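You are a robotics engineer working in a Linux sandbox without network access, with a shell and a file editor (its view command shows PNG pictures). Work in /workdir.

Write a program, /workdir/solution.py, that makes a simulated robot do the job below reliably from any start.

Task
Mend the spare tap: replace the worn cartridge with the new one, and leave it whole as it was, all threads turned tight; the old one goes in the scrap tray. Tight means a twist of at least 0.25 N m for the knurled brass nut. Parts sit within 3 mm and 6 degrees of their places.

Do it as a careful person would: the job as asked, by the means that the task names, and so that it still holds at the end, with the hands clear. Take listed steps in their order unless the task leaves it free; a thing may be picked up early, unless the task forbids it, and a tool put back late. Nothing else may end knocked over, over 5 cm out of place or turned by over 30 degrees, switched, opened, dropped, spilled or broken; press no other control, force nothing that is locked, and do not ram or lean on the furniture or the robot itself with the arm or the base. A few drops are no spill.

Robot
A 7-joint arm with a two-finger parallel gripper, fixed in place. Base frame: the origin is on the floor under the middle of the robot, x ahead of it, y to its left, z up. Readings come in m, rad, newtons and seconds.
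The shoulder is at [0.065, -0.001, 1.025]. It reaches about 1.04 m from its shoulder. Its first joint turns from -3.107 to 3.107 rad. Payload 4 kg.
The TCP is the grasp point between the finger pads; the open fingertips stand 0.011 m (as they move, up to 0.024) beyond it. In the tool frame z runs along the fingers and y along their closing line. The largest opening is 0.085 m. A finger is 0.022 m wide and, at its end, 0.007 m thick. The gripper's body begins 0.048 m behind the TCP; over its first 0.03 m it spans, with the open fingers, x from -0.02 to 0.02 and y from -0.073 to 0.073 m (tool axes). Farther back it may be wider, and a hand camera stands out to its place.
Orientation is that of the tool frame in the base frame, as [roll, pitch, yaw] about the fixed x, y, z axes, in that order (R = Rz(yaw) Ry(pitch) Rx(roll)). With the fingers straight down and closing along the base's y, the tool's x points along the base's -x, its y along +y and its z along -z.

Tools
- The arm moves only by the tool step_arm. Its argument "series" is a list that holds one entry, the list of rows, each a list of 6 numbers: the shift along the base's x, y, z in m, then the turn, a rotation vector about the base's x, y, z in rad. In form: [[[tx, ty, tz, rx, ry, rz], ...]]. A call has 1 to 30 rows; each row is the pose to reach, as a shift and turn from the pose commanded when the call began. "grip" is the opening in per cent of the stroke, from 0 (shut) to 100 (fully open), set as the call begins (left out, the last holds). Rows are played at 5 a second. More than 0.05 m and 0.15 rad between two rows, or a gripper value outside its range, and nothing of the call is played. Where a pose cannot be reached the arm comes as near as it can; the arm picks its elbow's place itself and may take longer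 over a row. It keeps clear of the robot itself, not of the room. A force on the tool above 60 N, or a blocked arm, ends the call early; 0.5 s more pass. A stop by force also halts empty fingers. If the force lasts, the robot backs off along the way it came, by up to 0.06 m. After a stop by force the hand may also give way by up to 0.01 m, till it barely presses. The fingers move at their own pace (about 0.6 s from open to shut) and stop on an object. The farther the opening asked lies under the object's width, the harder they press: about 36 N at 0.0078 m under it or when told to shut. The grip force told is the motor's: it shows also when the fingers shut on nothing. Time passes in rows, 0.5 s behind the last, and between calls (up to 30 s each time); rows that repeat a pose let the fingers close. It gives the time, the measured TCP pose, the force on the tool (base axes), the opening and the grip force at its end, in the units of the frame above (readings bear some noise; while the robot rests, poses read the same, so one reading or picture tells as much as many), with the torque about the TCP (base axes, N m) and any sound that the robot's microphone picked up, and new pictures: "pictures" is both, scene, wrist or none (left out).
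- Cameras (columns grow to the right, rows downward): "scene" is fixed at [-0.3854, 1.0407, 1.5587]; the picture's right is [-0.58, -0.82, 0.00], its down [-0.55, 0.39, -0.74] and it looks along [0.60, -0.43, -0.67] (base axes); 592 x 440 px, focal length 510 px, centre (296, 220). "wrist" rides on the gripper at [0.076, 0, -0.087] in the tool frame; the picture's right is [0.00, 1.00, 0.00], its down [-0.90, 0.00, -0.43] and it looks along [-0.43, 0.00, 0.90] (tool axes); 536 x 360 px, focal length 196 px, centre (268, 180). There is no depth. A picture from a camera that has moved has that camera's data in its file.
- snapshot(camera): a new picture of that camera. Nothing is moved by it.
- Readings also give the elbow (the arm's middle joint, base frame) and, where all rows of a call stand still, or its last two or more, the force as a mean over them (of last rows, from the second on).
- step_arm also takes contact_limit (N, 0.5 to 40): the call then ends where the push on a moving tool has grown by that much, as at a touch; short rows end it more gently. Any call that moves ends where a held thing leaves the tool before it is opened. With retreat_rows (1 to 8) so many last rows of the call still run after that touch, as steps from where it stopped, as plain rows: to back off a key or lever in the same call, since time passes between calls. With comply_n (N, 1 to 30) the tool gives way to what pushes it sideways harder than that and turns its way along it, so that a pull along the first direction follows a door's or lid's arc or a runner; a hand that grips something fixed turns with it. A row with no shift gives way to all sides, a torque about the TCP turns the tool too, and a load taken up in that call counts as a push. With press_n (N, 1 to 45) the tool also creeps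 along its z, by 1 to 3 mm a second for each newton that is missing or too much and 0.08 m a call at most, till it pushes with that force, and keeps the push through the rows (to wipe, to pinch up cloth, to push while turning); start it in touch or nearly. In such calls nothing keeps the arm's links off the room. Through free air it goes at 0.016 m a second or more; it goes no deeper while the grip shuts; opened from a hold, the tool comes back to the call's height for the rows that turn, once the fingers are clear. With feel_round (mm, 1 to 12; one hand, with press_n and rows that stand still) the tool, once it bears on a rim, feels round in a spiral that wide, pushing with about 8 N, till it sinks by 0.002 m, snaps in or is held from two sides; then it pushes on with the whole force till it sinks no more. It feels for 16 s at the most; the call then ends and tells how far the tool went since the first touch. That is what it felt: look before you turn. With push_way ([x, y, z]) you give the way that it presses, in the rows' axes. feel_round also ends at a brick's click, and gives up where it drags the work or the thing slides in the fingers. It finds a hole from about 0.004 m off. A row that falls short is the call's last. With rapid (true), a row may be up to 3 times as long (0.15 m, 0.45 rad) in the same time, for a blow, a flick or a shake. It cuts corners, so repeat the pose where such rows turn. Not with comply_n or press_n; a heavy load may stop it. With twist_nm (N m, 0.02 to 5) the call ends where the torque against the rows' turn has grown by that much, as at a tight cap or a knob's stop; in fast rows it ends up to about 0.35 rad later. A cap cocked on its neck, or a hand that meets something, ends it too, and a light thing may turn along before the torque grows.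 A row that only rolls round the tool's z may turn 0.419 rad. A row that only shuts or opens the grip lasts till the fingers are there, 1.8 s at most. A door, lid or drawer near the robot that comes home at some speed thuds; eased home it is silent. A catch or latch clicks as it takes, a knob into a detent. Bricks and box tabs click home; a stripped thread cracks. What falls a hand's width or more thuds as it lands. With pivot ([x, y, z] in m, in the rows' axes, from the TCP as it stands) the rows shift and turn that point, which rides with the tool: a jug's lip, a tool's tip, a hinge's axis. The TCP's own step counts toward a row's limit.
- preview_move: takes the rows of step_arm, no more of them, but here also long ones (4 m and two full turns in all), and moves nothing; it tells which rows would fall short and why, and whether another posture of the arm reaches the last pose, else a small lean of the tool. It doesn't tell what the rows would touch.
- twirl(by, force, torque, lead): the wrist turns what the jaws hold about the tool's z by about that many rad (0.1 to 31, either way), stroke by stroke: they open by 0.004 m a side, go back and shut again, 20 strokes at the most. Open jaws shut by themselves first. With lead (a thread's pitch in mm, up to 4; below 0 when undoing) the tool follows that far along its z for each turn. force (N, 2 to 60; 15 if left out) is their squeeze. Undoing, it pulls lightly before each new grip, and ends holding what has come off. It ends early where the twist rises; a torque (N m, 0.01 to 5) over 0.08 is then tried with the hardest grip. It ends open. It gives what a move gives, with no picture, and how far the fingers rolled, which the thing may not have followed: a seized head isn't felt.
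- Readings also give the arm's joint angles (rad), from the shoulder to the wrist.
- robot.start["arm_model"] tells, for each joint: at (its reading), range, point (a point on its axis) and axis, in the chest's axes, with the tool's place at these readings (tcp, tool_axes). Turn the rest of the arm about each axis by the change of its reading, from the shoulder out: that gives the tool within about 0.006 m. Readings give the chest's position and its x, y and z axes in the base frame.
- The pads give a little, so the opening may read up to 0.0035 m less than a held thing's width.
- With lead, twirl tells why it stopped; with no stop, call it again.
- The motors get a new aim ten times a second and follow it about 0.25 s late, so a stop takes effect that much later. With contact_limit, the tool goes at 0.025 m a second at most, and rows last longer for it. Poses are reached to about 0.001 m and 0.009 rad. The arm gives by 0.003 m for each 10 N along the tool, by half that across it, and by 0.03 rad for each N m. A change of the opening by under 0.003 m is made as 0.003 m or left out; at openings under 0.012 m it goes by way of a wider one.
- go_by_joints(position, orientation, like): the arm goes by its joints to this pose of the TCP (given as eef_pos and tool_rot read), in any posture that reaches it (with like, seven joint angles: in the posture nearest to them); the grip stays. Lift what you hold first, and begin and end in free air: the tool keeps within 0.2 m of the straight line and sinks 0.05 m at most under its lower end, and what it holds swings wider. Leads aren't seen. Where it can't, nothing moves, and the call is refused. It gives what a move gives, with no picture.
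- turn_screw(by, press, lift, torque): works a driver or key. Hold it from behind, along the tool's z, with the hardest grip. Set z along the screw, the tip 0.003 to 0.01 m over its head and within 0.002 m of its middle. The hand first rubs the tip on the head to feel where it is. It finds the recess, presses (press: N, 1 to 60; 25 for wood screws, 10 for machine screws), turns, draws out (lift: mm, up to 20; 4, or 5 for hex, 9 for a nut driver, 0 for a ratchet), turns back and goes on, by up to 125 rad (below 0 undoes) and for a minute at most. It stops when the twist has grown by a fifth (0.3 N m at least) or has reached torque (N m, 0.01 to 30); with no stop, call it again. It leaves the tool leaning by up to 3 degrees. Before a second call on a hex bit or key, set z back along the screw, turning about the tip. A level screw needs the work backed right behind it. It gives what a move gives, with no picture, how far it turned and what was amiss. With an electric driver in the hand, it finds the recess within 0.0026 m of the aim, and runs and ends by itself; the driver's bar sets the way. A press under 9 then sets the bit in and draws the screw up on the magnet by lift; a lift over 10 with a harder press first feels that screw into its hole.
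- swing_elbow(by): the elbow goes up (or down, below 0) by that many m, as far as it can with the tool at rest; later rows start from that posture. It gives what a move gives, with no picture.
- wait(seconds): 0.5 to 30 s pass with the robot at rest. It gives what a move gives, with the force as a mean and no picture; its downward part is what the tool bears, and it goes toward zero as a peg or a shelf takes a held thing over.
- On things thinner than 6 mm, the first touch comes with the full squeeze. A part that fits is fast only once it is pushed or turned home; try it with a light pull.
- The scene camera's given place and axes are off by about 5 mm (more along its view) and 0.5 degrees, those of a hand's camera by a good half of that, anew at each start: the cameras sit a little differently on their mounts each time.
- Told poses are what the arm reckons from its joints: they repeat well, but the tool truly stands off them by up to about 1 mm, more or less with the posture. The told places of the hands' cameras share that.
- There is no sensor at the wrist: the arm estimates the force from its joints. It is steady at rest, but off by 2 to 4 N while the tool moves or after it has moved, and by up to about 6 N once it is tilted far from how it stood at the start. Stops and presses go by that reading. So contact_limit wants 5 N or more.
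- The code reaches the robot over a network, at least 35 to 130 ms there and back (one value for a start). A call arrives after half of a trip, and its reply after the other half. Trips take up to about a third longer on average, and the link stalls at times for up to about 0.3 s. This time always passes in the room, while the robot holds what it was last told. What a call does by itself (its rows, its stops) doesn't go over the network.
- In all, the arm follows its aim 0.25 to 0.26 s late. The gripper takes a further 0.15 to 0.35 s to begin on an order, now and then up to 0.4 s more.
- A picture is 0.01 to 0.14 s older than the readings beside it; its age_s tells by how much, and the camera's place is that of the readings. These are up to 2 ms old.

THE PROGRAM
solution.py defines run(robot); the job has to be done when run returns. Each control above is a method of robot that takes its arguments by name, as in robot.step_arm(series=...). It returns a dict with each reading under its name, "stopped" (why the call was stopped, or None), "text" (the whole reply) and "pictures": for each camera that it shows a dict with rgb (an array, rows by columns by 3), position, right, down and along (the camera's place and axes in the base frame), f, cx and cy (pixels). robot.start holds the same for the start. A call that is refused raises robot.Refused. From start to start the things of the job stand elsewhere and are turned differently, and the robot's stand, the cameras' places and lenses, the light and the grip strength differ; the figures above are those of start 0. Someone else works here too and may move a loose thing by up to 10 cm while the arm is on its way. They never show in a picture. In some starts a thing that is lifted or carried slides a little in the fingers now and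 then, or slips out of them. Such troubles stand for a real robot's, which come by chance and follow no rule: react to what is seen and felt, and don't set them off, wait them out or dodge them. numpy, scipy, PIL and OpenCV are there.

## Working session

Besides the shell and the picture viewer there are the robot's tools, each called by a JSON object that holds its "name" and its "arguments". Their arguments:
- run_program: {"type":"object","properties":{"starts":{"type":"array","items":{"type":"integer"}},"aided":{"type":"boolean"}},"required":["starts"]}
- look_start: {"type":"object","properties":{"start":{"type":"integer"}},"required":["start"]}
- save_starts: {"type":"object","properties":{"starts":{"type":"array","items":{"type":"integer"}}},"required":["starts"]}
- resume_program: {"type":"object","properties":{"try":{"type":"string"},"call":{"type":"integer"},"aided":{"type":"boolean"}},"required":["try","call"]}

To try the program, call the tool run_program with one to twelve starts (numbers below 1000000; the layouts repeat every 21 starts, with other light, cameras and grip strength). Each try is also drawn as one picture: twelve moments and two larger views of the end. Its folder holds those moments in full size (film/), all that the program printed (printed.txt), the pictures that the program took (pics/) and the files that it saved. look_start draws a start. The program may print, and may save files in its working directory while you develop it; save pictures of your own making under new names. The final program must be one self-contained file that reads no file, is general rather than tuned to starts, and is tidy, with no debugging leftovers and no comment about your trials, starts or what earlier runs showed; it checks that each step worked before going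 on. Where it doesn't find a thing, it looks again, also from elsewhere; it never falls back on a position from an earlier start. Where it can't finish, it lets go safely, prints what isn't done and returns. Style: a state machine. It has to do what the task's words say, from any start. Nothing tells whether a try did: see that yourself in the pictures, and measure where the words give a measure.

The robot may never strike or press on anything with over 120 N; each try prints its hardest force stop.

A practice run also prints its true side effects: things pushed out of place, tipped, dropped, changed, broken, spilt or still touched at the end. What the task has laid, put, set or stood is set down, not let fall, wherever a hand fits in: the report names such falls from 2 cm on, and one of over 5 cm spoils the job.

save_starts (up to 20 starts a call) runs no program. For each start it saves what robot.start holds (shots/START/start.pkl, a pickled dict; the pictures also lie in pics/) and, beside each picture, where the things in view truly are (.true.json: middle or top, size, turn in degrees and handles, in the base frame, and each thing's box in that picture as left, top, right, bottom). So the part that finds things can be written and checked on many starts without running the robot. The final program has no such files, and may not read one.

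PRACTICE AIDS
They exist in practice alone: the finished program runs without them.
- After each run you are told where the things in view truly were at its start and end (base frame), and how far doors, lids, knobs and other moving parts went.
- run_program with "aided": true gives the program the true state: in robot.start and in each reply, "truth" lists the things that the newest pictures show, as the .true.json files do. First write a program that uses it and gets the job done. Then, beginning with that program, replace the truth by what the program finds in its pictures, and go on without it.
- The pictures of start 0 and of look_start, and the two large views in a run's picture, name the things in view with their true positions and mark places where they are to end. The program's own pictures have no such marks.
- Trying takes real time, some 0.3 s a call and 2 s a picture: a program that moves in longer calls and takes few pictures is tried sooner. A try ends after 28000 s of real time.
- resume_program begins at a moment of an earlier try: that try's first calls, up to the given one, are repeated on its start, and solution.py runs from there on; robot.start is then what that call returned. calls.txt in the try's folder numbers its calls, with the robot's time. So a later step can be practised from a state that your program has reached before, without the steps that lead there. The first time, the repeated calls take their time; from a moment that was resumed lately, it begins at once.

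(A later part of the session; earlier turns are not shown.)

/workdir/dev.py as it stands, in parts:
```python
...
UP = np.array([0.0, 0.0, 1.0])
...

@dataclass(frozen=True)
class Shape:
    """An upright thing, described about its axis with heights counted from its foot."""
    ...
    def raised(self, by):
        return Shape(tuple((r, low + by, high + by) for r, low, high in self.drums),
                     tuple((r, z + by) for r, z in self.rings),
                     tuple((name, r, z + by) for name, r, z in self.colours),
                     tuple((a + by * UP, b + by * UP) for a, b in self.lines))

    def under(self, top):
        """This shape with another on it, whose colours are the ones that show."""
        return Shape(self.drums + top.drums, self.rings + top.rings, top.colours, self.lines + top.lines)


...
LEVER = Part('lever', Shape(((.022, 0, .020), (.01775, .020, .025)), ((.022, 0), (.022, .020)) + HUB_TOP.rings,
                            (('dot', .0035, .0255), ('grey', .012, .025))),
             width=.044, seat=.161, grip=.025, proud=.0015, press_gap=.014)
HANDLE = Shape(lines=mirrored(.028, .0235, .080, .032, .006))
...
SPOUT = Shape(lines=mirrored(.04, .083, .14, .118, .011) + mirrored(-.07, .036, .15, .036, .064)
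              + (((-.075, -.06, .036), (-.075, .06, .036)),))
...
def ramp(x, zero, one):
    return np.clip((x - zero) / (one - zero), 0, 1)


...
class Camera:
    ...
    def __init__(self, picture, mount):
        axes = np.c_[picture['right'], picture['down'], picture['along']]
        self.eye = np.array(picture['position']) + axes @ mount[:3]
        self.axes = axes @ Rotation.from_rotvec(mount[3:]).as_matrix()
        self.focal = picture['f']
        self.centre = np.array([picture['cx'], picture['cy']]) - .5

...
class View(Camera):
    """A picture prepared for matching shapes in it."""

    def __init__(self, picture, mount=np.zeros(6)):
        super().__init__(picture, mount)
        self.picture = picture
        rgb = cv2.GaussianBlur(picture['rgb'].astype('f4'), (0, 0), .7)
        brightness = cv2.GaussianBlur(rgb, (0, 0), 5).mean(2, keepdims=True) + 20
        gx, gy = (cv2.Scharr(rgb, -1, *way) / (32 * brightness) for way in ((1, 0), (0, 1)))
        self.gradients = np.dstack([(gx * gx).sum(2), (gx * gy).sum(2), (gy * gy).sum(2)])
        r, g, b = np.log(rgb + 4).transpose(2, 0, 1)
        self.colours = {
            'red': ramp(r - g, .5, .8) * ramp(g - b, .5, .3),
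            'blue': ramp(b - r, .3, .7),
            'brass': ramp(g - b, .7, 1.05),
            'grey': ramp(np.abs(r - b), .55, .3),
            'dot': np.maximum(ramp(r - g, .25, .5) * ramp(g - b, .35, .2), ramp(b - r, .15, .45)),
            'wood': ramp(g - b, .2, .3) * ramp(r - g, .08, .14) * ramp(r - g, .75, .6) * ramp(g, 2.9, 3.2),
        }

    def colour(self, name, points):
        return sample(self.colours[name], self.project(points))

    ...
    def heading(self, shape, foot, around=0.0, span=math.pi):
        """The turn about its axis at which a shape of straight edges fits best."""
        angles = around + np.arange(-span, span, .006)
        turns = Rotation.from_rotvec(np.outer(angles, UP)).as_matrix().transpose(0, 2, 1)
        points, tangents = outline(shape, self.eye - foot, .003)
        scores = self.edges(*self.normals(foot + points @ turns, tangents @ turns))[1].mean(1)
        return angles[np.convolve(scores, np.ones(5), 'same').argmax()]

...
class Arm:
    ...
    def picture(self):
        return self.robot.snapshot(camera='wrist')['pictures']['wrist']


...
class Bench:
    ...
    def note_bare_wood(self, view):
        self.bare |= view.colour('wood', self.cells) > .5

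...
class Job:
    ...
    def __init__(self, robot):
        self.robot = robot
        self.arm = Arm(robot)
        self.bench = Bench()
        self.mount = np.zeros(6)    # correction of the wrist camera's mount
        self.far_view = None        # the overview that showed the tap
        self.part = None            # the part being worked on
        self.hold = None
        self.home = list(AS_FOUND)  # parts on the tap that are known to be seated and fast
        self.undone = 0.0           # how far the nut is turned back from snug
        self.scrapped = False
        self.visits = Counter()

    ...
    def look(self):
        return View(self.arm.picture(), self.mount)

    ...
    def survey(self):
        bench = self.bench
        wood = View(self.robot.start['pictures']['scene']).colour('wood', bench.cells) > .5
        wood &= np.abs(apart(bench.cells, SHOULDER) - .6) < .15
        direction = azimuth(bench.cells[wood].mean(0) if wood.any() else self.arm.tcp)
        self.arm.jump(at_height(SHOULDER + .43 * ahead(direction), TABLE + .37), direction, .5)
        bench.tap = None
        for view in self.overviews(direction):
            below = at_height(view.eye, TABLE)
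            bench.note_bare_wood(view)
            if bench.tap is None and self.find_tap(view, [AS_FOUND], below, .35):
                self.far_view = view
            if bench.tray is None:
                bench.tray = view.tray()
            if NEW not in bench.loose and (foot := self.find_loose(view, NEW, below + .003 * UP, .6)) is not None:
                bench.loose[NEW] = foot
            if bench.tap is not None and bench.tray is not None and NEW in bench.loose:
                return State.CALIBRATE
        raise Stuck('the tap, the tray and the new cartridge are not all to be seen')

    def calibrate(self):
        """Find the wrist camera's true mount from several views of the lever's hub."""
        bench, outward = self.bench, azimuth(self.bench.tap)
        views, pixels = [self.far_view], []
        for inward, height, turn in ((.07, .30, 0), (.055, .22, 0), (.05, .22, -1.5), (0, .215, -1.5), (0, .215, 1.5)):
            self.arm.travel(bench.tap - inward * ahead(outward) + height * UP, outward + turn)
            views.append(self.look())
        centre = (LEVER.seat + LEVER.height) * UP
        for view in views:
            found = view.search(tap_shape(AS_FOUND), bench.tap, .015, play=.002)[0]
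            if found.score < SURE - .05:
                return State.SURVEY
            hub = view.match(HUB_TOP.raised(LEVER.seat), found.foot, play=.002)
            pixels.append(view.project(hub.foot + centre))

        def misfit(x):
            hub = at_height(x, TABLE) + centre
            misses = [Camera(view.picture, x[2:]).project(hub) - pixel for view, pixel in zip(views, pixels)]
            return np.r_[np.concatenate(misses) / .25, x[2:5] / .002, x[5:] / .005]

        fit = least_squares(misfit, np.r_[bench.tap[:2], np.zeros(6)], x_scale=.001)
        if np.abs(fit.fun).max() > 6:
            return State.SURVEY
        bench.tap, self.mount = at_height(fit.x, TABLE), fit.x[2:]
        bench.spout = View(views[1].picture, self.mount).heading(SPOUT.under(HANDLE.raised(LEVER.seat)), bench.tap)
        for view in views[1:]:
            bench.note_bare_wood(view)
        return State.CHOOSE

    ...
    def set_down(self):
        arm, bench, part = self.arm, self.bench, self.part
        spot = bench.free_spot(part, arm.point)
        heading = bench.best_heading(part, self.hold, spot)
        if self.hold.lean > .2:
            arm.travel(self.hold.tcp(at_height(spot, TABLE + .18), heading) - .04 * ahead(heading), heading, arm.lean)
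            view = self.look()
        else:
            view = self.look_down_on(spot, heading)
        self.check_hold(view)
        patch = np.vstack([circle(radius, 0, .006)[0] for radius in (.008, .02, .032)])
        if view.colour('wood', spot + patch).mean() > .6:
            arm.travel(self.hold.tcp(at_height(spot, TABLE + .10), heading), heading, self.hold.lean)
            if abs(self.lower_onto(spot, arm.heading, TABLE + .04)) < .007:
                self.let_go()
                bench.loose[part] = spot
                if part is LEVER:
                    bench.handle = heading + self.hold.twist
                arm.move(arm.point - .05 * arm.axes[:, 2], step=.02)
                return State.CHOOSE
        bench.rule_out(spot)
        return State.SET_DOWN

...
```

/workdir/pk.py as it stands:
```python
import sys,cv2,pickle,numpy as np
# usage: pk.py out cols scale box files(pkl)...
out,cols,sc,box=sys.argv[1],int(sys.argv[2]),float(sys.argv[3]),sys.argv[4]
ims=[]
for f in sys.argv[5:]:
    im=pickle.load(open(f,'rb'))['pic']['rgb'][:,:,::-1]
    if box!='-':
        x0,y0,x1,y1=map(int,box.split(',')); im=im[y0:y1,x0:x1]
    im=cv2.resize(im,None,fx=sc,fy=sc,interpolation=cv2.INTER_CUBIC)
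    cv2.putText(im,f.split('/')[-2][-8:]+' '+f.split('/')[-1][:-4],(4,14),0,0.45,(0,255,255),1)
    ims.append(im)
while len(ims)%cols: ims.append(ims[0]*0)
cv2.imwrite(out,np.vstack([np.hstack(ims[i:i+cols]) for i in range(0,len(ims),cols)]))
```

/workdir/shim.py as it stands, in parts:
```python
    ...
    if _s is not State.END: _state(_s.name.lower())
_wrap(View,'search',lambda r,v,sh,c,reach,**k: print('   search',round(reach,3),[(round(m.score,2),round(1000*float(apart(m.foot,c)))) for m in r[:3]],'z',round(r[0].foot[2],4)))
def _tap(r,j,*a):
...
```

View /workdir/tmp/a.png

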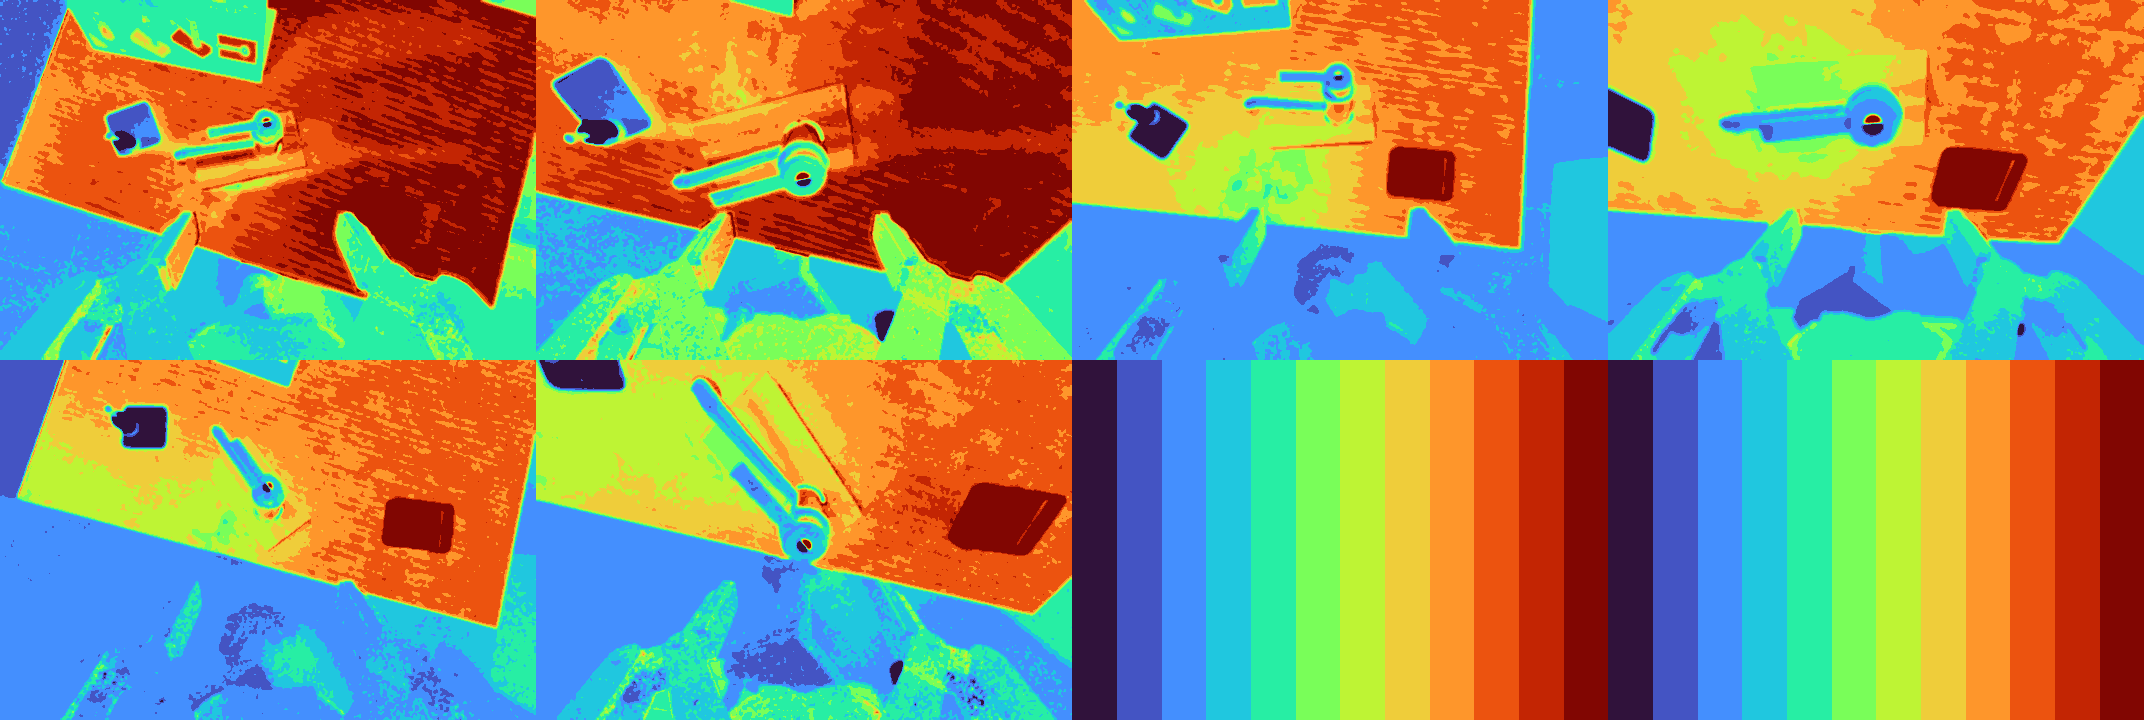

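```bash
cd /workdir; python - <<'E'
s=open('dev.py').read()
s=s.replace('''    def __init__(self, picture, mount=np.zeros(6)):
        super().__init__(picture, mount)''','''    def __init__(self, picture, mount, balance):
        super().__init__(picture, mount)''')
s=s.replace("r, g, b = np.log(rgb + 4).transpose(2, 0, 1)\n        self.colours","r, g, b = (np.log(rgb + 4) + balance.astype('f4')).transpose(2, 0, 1)\n        self.colours")
s=s.replace("""'wood': ramp(g - b, .2, .3) * ramp(r - g, .08, .14) * ramp(r - g, .75, .6) * ramp(g, 2.9, 3.2),""","""'wood': ramp(r - b, .2, .6) * ramp(r - g, .6, .5) * ramp(g, 3.4, 3.7),""")
s=s.replace('''@dataclass
class Match:''','''def white_balance(picture):
    """What to add to the logarithms of red, green and blue to give the table's wood its usual colour."""
    r, g, b = np.log(cv2.GaussianBlur(picture['rgb'].astype('f4'), (0, 0), 1) + 4).transpose(2, 0, 1)
    wood = (r - b > .45) & (r - g < .6) & (g > 3.9)
    if wood.mean() < .02:
        return np.zeros(3)
    return np.array([.27 - np.median((r - g)[wood]), 0, np.median((g - b)[wood]) - .42])


@dataclass
class Match:''')
s=s.replace("self.bare |= view.colour('wood', self.cells) > .5","self.bare |= view.colour('wood', self.cells) > .55")
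s=s.replace("if view.colour('wood', spot + patch).mean() > .6:","if np.mean(view.colour('wood', spot + patch) > .02) > .8:")
s=s.replace("""        self.far_view = None  ""","""        self.balance = None         # and of its colours
        self.far_view = None  """)
s=s.replace("""        return View(self.arm.picture(), self.mount)""","""        picture = self.arm.picture()
        if self.balance is None:
            self.balance = white_balance(picture)
        return View(picture, self.mount, self.balance)""")
s=s.replace("""        wood = View(self.robot.start['pictures']['scene']).colour('wood', bench.cells) > .5
""","""        scene = self.robot.start['pictures']['scene']
        wood = View(scene, np.zeros(6), white_balance(scene)).colour('wood', bench.cells) > .55
""")
s=s.replace("""        bench.spout = View(views[1].picture, self.mount).heading(SPOUT.under(HANDLE.raised(LEVER.seat)), bench.tap)
""","""        from_above = View(views[1].picture, self.mount, self.balance)
        bench.spout = bench.handle = from_above.heading(SPOUT.under(HANDLE.raised(LEVER.seat)), bench.tap)
""")
s=s.replace("""        for view in views[1:]:
            bench.note_bare_wood(view)""","""        for view in views[1:]:
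            bench.note_bare_wood(view)""")
s=s.replace("tuple((a + by * UP, b + by * UP) for a, b in self.lines))","tuple((a + by * UP, b + by * UP) for a, b in self.lines))")
open('dev.py','w').write(s)
E
cat dev.py shim.py > solution.py; python -c "import solution"
```

```text
(no output)
```

{"name": "run_program", "arguments": {"starts": [3], "aided": true}}

```text
start 3: the program ran to its end; ended at 665 s after 374 calls; force stops 0; side effects: none; picture: runs/017_start3/film.png
truly, at the start (base frame, m): spare tap middle [0.345, 0.534, 0.806], turned -58.0 degrees; new cartridge middle [0.12, 0.813, 0.781], turned 163.0 degrees; chrome dome middle [0.373, 0.488, 0.879], turned -58.0 degrees; tap lever middle [0.356, 0.516, 0.918], turned -58.0 degrees; scrap top [0.563, 0.352, 0.744], turned -34.0 degrees; scrap tray middle [0.563, 0.352, 0.755], turned -34.0 degrees
truly, at the end (base frame, m): spare tap middle [0.345, 0.533, 0.806], turned -58.0 degrees; chrome dome middle [0.373, 0.488, 0.879], turned -58.0 degrees; tap lever middle [0.356, 0.516, 0.918], turned -58.0 degrees; worn cartridge middle [0.562, 0.354, 0.78], turned -145.0 degrees; scrap top [0.563, 0.352, 0.744], turned -34.0 degrees; scrap tray middle [0.563, 0.352, 0.755], turned -34.0 degrees
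_up lever (pic 32)
   heading 0.6 lean 0.0 clear 0.032
   search 0.015 [(np.float64(0.47), 1), (np.float64(0.08), 13), (np.float64(0.07), 12)] z 0.7398
   loose lever [0.1504, 0.6043, 0.7398] err [0.4, -0.9, -0.2]
PICK_UP: the lever slipped out of the fingers
[586.2] recover lever (pic 33)
[587.6] pick_up lever (pic 33)
   heading 0.6 lean 0.0 clear 0.032
   search 0.015 [(np.float64(0.03), 10), (np.float64(0.03), 19), (np.float64(0.03), 14)] z 0.74
   loose lever None  {'name': 'tap lever', 'centre': [0.286, 0.399, 0.756], 'size': [0.108, 0.044, 0.033], 'yaw': 118.0, 'tilt': 0, 'foot_top_z': [0.74, 0.773]}
   search 0.14 [(np.float64(0.12), 139), (np.float64(0.12), 152), (np.float64(0.11), 119)] z 0.7399
   loose lever None  {'name': 'tap lever', 'centre': [0.286, 0.399, 0.756], 'size': [0.108, 0.044, 0.033], 'yaw': 118.0, 'tilt': 0, 'foot_top_z': [0.74, 0.773]}
   search 0.14 [(np.float64(0.12), 159), (np.float64(0.11), 148), (np.float64(0.1), 174)] z 0.74
   loose lever None  {'name': 'tap lever', 'centre': [0.286, 0.399, 0.756], 'size': [0.108, 0.044, 0.033], 'yaw': 118.0, 'tilt': 0, 'foot_top_z': [0.74, 0.773]}
   search 0.14 [(np.float64(0.12), 147), (np.float64(0.09), 141), (np.float64(0.08), 102)] z 0.74
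   loose lever None  {'name': 'tap lever', 'centre': [0.286, 0.399, 0.756], 'size': [0.108, 0.044, 0.033], 'yaw': 118.0, 'tilt': 0, 'foot_top_z': [0.74, 0.773]}
   search 0.5 [(np.float64(0.35), 145), (np.float64(0.22), 362), (np.float64(0.18), 266)] z 0.74
   loose lever [0.2712, 0.4269, 0.74] err [0.3, -0.3, -0.0]
   heading 2.0 lean 0.0 clear 0.009
   search 0.015 [(np.float64(0.33), 0), (np.float64(0.1), 12), (np.float64(0.05), 13)] z 0.74
   loose lever [0.2716, 0.4268, 0.74] err [0.6, -0.5, -0.0]
[628.1] fit lever (pic 39)
   search 0.012 [(np.float64(0.37), 1), (np.float64(0.17), 10), (np.float64(0.16), 17)] z 0.7392
   tap [0.3735, 0.4877] err [0.2, 0.1] spout err -0.3 4
   hold 0.54 d [-1.5, 0.3, -0.2] [0.9, -1.0] err [-0.7, 0.3, -1.4] tilt 0
   lowered, excess 0.5 gap 0.0439 34.5 F [-1.5, -0.3, 2.0]
[641.2] press lever (pic 40)
      ['heard: snap'] 21 [0.3739, 0.4884, 0.9502]
[650.8] inspect lever (pic 40)
   search 0.012 [(np.float64(0.47), 0), (np.float64(0.13), 11), (np.float64(0.13), 11)] z 0.74
   search 0.012 [(np.float64(0.25), 0), (np.float64(0.25), 11), (np.float64(0.25), 12)] z 0.7395
   tap [0.3733, 0.4878] err [-0.1, 0.1] spout err -0.7 5
   TRUE [0.901, 0.934] tilt 0 yaw-tap 0
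[659.0] leave lever (pic 41)
The tap is mended.
```

```bash
cd /workdir; sed -i 's/(round(m.score,2),round/(round(float(m.score),2),round/' shim.py; sed 's/np.float64(\([0-9.]*\))/\1/g' runs/017_start3/printed.txt | cut -c1-200 | head -175
```

```text
[0.0] survey  (pic 1)
   search 0.35 [(0.35, 126), (0.14, 314), (0.13, 324)] z 0.7392
   tap [0.3724, 0.4895] err [-0.9, 0.9] spout err -1.2 5
   tray [0.559, 0.355, 0.744] [0.563, 0.352, 0.744]
   search 0.6 [(0.31, 473), (0.17, 448), (0.1, 413)] z 0.743
   loose new cartridge [0.121, 0.8118, 0.743] err [1.0, -1.2, -2.0]
[8.9] calibrate  (pic 2)
   search 0.015 [(0.37, 1)] z 0.7371
   search 0.015 [(0.41, 2), (0.08, 22), (0.07, 16)] z 0.7355
   search 0.015 [(0.47, 2), (0.29, 2), (0.09, 12)] z 0.7336
   search 0.015 [(0.44, 1), (0.13, 16), (0.12, 11)] z 0.7337
   search 0.015 [(0.29, 1), (0.14, 12), (0.14, 6)] z 0.7335
   search 0.015 [(0.39, 3), (0.26, 1), (0.11, 13)] z 0.7341
   cal [0.3734, 0.4876] [1.4, 2.2, -6.9, -1.1, 0.2, 1.6] [0.1, -0.1, -0.2, 0.1, 0.2, -0.2, -0.1, 0.2, 0.1, 0.1, -0.2, -0.0]
[32.2] take_off lever (pic 7)
   search 0.012 [(0.39, 0), (0.13, 13), (0.11, 13)] z 0.7397
   tap [0.3734, 0.4875] err [0.1, -1.2] spout err 0.1 5
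      ['heard: pop']  [0.373, 0.4875, 0.967]
[46.0] set_down lever (pic 8)
   spot [0.15, 0.605, 0.74] radius 0.612
   heading 0.6 lean 0.0 clear 0.032
   hold 0.51 d [0.5, -0.2, -0.2] [-0.1, 0.3] err [-0.7, -0.1, -1.6] tilt 1
   lowered, excess 0.8 gap 0.0439 34.6 F [-0.1, 0.2, -0.3]
[59.2] take_off dome (pic 9)
   search 0.012 [(0.44, 0), (0.13, 11), (0.12, 10)] z 0.7392
   tap [0.3733, 0.4876] err [-0.1, -1.0] spout err -0.1 4
      ['heard: pop']  [0.3732, 0.4879, 0.9345]
[73.8] set_down dome (pic 10)
   spot [0.405, 0.32, 0.74] radius 0.471
   heading 0.2 lean 0.0 clear 0.032
   hold 0.6 d [0.3, 0.5, -1.1] [0.5, 0.0] err [-0.0, 0.2, -0.2] tilt 0
   lowered, excess 0.7 gap 0.0561 34.6 F [-0.2, -0.6, 2.0]
[88.5] take_off nut (pic 11)
   search 0.012 [(0.6, 0), (0.16, 10), (0.09, 12)] z 0.7399
   tap [0.373, 0.4877] err [-0.4, -1.0] spout err -0.2 3
[99.5] unscrew nut (pic 12)
   roll 5.4 114.7 j -0.881 2.496 [0.3728, 0.4881, 0.887] [-1.6, 1.5, -2.1] 0.15 0.049
   roll 5.4 130.1 j -0.915 2.677 [0.3727, 0.4879, 0.8887] [0.2, 0.7, -1.9] 0.07 0.0479
   roll 5.4 146.7 j -0.911 2.7 [0.3729, 0.488, 0.8901] [-0.4, -0.9, -0.9] 0.13 0.049
   roll 5.4 161.3 j -0.925 2.702 [0.3725, 0.4875, 0.8915] [-1.8, -3.5, -0.7] 0.03 0.0483
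   roll 5.4 178.0 j -0.915 2.7 [0.3731, 0.4879, 0.8928] [-1.1, 0.2, -1.9] 0.04 0.0479
[181.9] set_down nut (pic 12)
   spot [0.52, 0.21, 0.74] radius 0.506
   heading 0.4 lean 0.0 clear 0.038
   hold 0.66 d [-0.4, 0.6, 1.4] [0.3, 0.0] err [0.0, 0.7, 0.8] tilt 0
   lowered, excess -0.3 gap 0.0479 34.3 F [-1.2, 0.2, 1.1]
[200.8] take_off washer (pic 13)
   search 0.012 [(0.54, 0)] z 0.74
   tap [0.3729, 0.4879] err [-0.4, 0.2] spout err -0.3 2
[215.3] set_down washer (pic 14)
   spot [0.61, 0.205, 0.74] radius 0.587
   heading -0.8 lean 0.0 clear 0.035
   hold 0.62 d [0.3, 0.2, -0.0] [-0.7, -0.0] err [0.7, 0.3, -0.9] tilt 0
   lowered, excess 0.5 gap 0.0354 19.2 F [-0.7, -0.5, 1.1]
[232.5] take_off worn cartridge (pic 15)
   search 0.012 [(0.56, 0), (0.27, 10), (0.23, 12)] z 0.7402
   tap [0.3729, 0.4878] err [-0.5, 0.1] spout err -0.4 1
[248.3] scrap worn cartridge (pic 16)
   hold 0.57 d [0.8, 0.7, -1.5] [0.7, 0.0] err [0.2, 0.3, -1.4] tilt 0
   tray [0.563, 0.353, 0.744] [0.563, 0.352, 0.744]
   heading 0.0 lean 0.0 clear -0.014
   lowered, excess 1.6 gap 0.0347 34.9 F [-0.7, -0.5, 1.0]
[263.1] pick_up new cartridge (pic 17)
   heading 0.38 lean 0.4 clear 0.087
   search 0.015 [(0.52, 1), (0.17, 5), (0.08, 21)] z 0.7428
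   loose new cartridge [0.1206, 0.8123, 0.7428] err [0.6, -0.7, -2.2]
[283.4] set_down new cartridge (pic 18)
   spot [0.185, 0.53, 0.74] radius 0.545
   heading -0.11 lean 0.4 clear 0.031
   hold 0.58 d [-0.6, 0.6, 3.9] [-0.3, -0.0] err [-0.4, 0.3, 1.1] tilt 0
   lowered, excess -0.9 gap 0.0343 34.7 F [-1.5, 0.6, 1.3]
[302.1] pick_up new cartridge (pic 19)
   heading 1.4 lean 0.0 clear 0.031
   search 0.015 [(0.56, 0), (0.09, 10), (0.07, 13)] z 0.7392
   loose new cartridge [0.1854, 0.5302, 0.7392] err [0.4, -0.8, -0.8]
[319.6] fit new cartridge (pic 20)
   search 0.012 [(0.61, 0)] z 0.74
   tap [0.3729, 0.4883] err [-0.4, 0.6] spout err -0.2 0
   hold 0.63 d [0.8, 0.1, -1.1] [-0.5, 0.0] err [-1.0, 0.2, -0.1] tilt 0
   lowered, excess 0.1 gap 0.0343 35.0 F [-1.9, -2.3, -0.2]
[331.6] inspect new cartridge (pic 21)
   search 0.012 [(0.55, 0)] z 0.7401
   search 0.012 [(0.48, 0), (0.21, 11)] z 0.7406
   tap [0.3729, 0.4881] err [-0.4, 0.4] spout err -0.3 1
   TRUE [0.844, 0.916] tilt 0 yaw-tap 149
[332.7] pick_up washer (pic 22)
   heading -0.8 lean 0.0 clear 0.032
   search 0.015 [(0.61, 1), (0.04, 22), (0.03, 22)] z 0.7398
   loose washer [0.6112, 0.2055, 0.7398] err [0.2, 0.5, -0.2]
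[351.4] fit washer (pic 23)
   search 0.012 [(0.57, 0), (0.09, 19), (0.04, 18)] z 0.7404
   tap [0.3728, 0.4881] err [-0.6, 0.5] spout err -0.4 1
   hold 0.47 d [-0.8, 0.5, -2.6] [-1.3, 0.0] err [0.5, 0.4, -2.5] tilt 0
   lowered, excess 2.1 gap 0.0343 19.2 F [-2.2, 1.4, 2.2]
[365.8] inspect washer (pic 24)
   search 0.012 [(0.51, 1), (0.04, 19)] z 0.7407
   search 0.012 [(0.38, 0), (0.12, 11), (0.12, 13)] z 0.7408
   tap [0.3727, 0.4876] err [-0.7, -0.0] spout err -0.2 2
   TRUE [0.882, 0.886] tilt 0 yaw-tap -14
[366.9] pick_up nut (pic 25)
   heading 0.4 lean 0.0 clear 0.039
   search 0.015 [(0.68, 1), (0.13, 11), (0.12, 11)] z 0.7402
   loose nut [0.5202, 0.2106, 0.7402] err [0.2, -0.4, 0.2]
PICK_UP: the nut slipped out of the fingers
[381.5] recover nut (pic 26)
[384.9] pick_up nut (pic 26)
   heading 0.4 lean 0.0 clear 0.038
   search 0.015 [(0.66, 8), (0.14, 11), (0.11, 10)] z 0.74
   loose nut [0.5225, 0.2024, 0.74] err [0.5, 0.4, 0.0]
[395.9] fit nut (pic 27)
   search 0.012 [(0.58, 0)] z 0.7404
   tap [0.3729, 0.4872] err [-0.5, -0.5] spout err -0.3 2
   hold 0.53 d [-1.2, 0.0, 0.1] [0.6, -0.0] err [-1.0, 0.0, -0.1] tilt 0
   lowered, excess -0.3 gap 0.0479 34.0 F [-2.1, -0.4, 0.1]
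[409.2] tighten nut (pic 28)
   roll -5.4 422.4 j 0.41 -2.248 [0.3728, 0.4871, 0.8908] [-1.7, 0.6, 1.5] 0.09 0.0483
   roll -5.4 436.8 j 0.517 -2.649 [0.3728, 0.4881, 0.8899] [-0.2, 3.1, 0.9] 0.21 0.0483
   roll -5.4 452.0 j 0.525 -2.686 [0.3725, 0.4877, 0.8885] [-1.1, 1.1, -0.1] 0.02 0.0479
   roll -5.4 468.6 j 0.529 -2.7 [0.3729, 0.488, 0.8866] [0.7, 2.2, 1.3] 0.1 0.049
   roll -2.03 479.0 j 0.11 -1.23 [0.3721, 0.4881, 0.8863] [-1.1, 3.3, -2.2] 0.08 0.0483
   twirl (5, 0.35) True 497.0 ['fingers rolled: 1.257', 'strokes: 3', 'stopped: the twist at the wrist rose to the torque asked for'] [0.3728, 0.4882, 0.8863] [0.06, -0.26, 0.18]
   twirl (0.5, 0.35) True 518.6 ['fingers rolled: 0.017', 'strokes: 2', 'stopped: the twist at the wrist rose to the torque asked for'] [0.3732, 0.4875, 0.8869] [0.08, -0.42, 0.31]
[519.6] inspect nut (pic 28)
   search 0.012 [(0.56, 1), (0.08, 12), (0.08, 12)] z 0.7403
   search 0.012 [(0.14, 0), (0.09, 7), (0.08, 7)] z 0.7406
   tap [0.3728, 0.4877] err [-0.6, 0.0] spout err -0.4 3
   TRUE [0.861, 0.89] tilt 0 yaw-tap -25
[528.2] pick_up dome (pic 29)
   heading 0.2 lean 0.0 clear 0.031
   search 0.015 [(0.41, 0), (0.17, 15), (0.12, 17)] z 0.7397
   loose dome [0.4047, 0.3201, 0.7397] err [-0.3, -0.9, -0.3]
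[544.5] fit dome (pic 30)
   search 0.012 [(0.63, 0), (0.09, 13), (0.09, 12)] z 0.7401
   tap [0.3731, 0.4874] err [-0.2, -0.2] spout err -0.5 3
   hold 0.55 d [-1.4, 0.3, -0.4] [1.2, -0.0] err [-1.1, 0.3, -0.2] tilt 0
   lowered, excess 0.4 gap 0.0561 34.8 F [-1.3, 0.5, 0.9]
[558.5] press dome (pic 31)
      ['heard: snap'] 21 [0.3746, 0.488, 0.9247]
[570.0] inspect dome (pic 31)
   search 0.012 [(0.43, 0), (0.14, 13), (0.13, 12)] z 0.7391
   search 0.012 [(0.12, 8), (0.1, 12), (0.1, 1)] z 0.7397
   tap [0.3734, 0.4872] err [0.0, -0.5] spout err -0.3 4
   TRUE [0.858, 0.901] tilt 0 yaw-tap 0
[571.4] pick_up lever (pic 32)
   heading 0.6 lean 0.0 clear 0.032
   search 0.015 [(0.47, 1), (0.08, 13), (0.07, 12)] z 0.7398
   loose lever [0.1504, 0.6043, 0.7398] err [0.4, -0.9, -0.2]
PICK_UP: the lever slipped out of the fingers
[586.2] recover lever (pic 33)
[587.6] pick_up lever (pic 33)
   heading 0.6 lean 0.0 clear 0.032
   search 0.015 [(0.03, 10), (0.03, 19), (0.03, 14)] z 0.74
   loose lever None  {'name': 'tap lever', 'centre': [0.286, 0.399, 0.756], 'size': [0.108, 0.044, 0.033], 'yaw': 118.0, 'tilt': 0, 'foot_top_z': [0.74, 0.773]}
   search 0.14 [(0.12, 139), (0.12, 152), (0.11, 119)] z 0.7399
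   loose lever None  {'name': 'tap lever', 'centre': [0.286, 0.399, 0.756], 'size': [0.108, 0.044, 0.033], 'yaw': 118.0, 'tilt': 0, 'foot_top_z': [0.74, 0.773]}
   search 0.14 [(0.12, 159), (0.11, 148), (0.1, 174)] z 0.74
   loose lever None  {'name': 'tap lever', 'centre': [0.286, 0.399, 0.756], 'size': [0.108, 0.044, 0.033], 'yaw': 118.0, 'tilt': 0, 'foot_top_z': [0.74, 0.773]}
   search 0.14 [(0.12, 147), (0.09, 141), (0.08, 102)] z 0.74
   loose lever None  {'name': 'tap lever', 'centre': [0.286, 0.399, 0.756], 'size': [0.108, 0.044, 0.033], 'yaw': 118.0, 'tilt': 0, 'foot_top_z': [0.74, 0.773]}
   search 0.5 [(0.35, 145), (0.22, 362), (0.18, 266)] z 0.74
   loose lever [0.2712, 0.4269, 0.74] err [0.3, -0.3, -0.0]
   heading 2.0 lean 0.0 clear 0.009
   search 0.015 [(0.33, 0), (0.1, 12), (0.05, 13)] z 0.74
   loose lever [0.2716, 0.4268, 0.74] err [0.6, -0.5, -0.0]
[628.1] fit lever (pic 39)
   search 0.012 [(0.37, 1), (0.17, 10), (0.16, 17)] z 0.7392
   tap [0.3735, 0.4877] err [0.2, 0.1] spout err -0.3 4
   hold 0.54 d [-1.5, 0.3, -0.2] [0.9, -1.0] err [-0.7, 0.3, -1.4] tilt 0
   lowered, excess 0.5 gap 0.0439 34.5 F [-1.5, -0.3, 2.0]
[641.2] press lever (pic 40)
      ['heard: snap'] 21 [0.3739, 0.4884, 0.9502]
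[650.8] inspect lever (pic 40)
   search 0.012 [(0.47, 0), (0.13, 11), (0.13, 11)] z 0.74
   search 0.012 [(0.25, 0), (0.25, 11), (0.25, 12)] z 0.7395
   tap [0.3733, 0.4878] err [-0.1, 0.1] spout err -0.7 5
```

View /workdir/runs/017_start3/film.png

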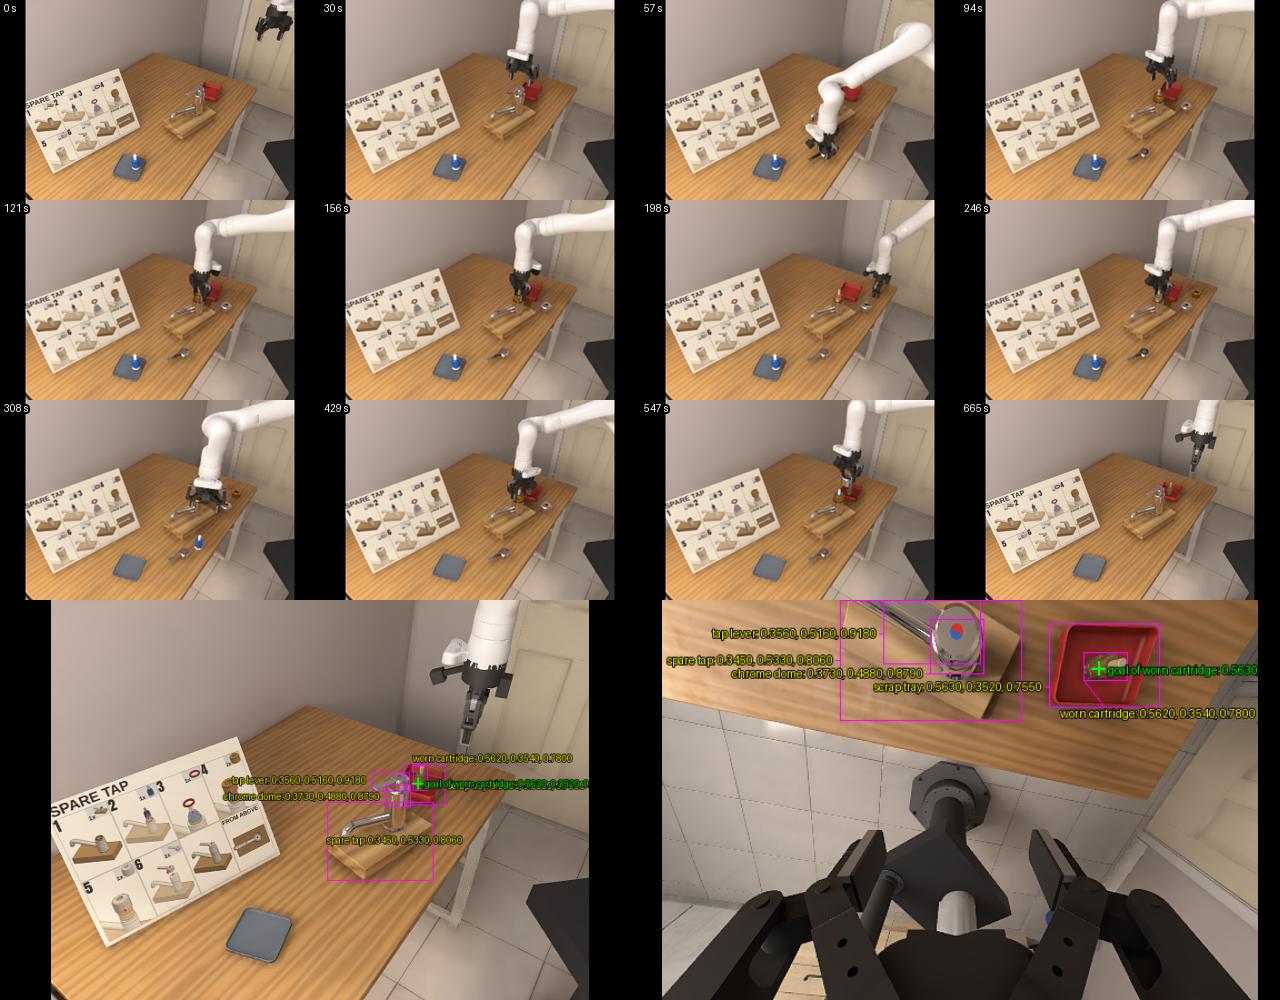

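```bash
cd /workdir; awk '$2>372 && $2<390 || $2>572 && $2<596' runs/017_start3/calls.txt; ls runs/017_start3/film; python pk.py tmp/a.png 3 1 - runs/017_start3/0{25,26,32,33,37,38}_*.pkl
```

```text
228 372.6 s step_arm
229 372.6 s snapshot
230 374.2 s step_arm
231 375.2 s step_arm
232 376.1 s step_arm
233 378.3 s step_arm
234 379.9 s step_arm
235 381.5 s step_arm
236 382.9 s step_arm
237 383.6 s step_arm
238 384.9 s step_arm
239 386.5 s step_arm
240 386.6 s snapshot
241 388.2 s step_arm
319 572.7 s step_arm
320 574.6 s step_arm
321 576.3 s step_arm
322 576.4 s snapshot
323 577.8 s step_arm
324 578.7 s step_arm
325 580.7 s step_arm
326 582.4 s step_arm
327 583.9 s step_arm
328 584.7 s step_arm
329 586.2 s step_arm
330 587.6 s step_arm
331 589.2 s step_arm
332 589.2 s snapshot
333 590.8 s step_arm
334 592.8 s step_arm
335 592.8 s snapshot
00_0s.png
01_30s.png
02_57s.png
03_94s.png
04_121s.png
05_156s.png
06_198s.png
07_246s.png
08_308s.png
09_429s.png
10_547s.png
11_665s.png
```

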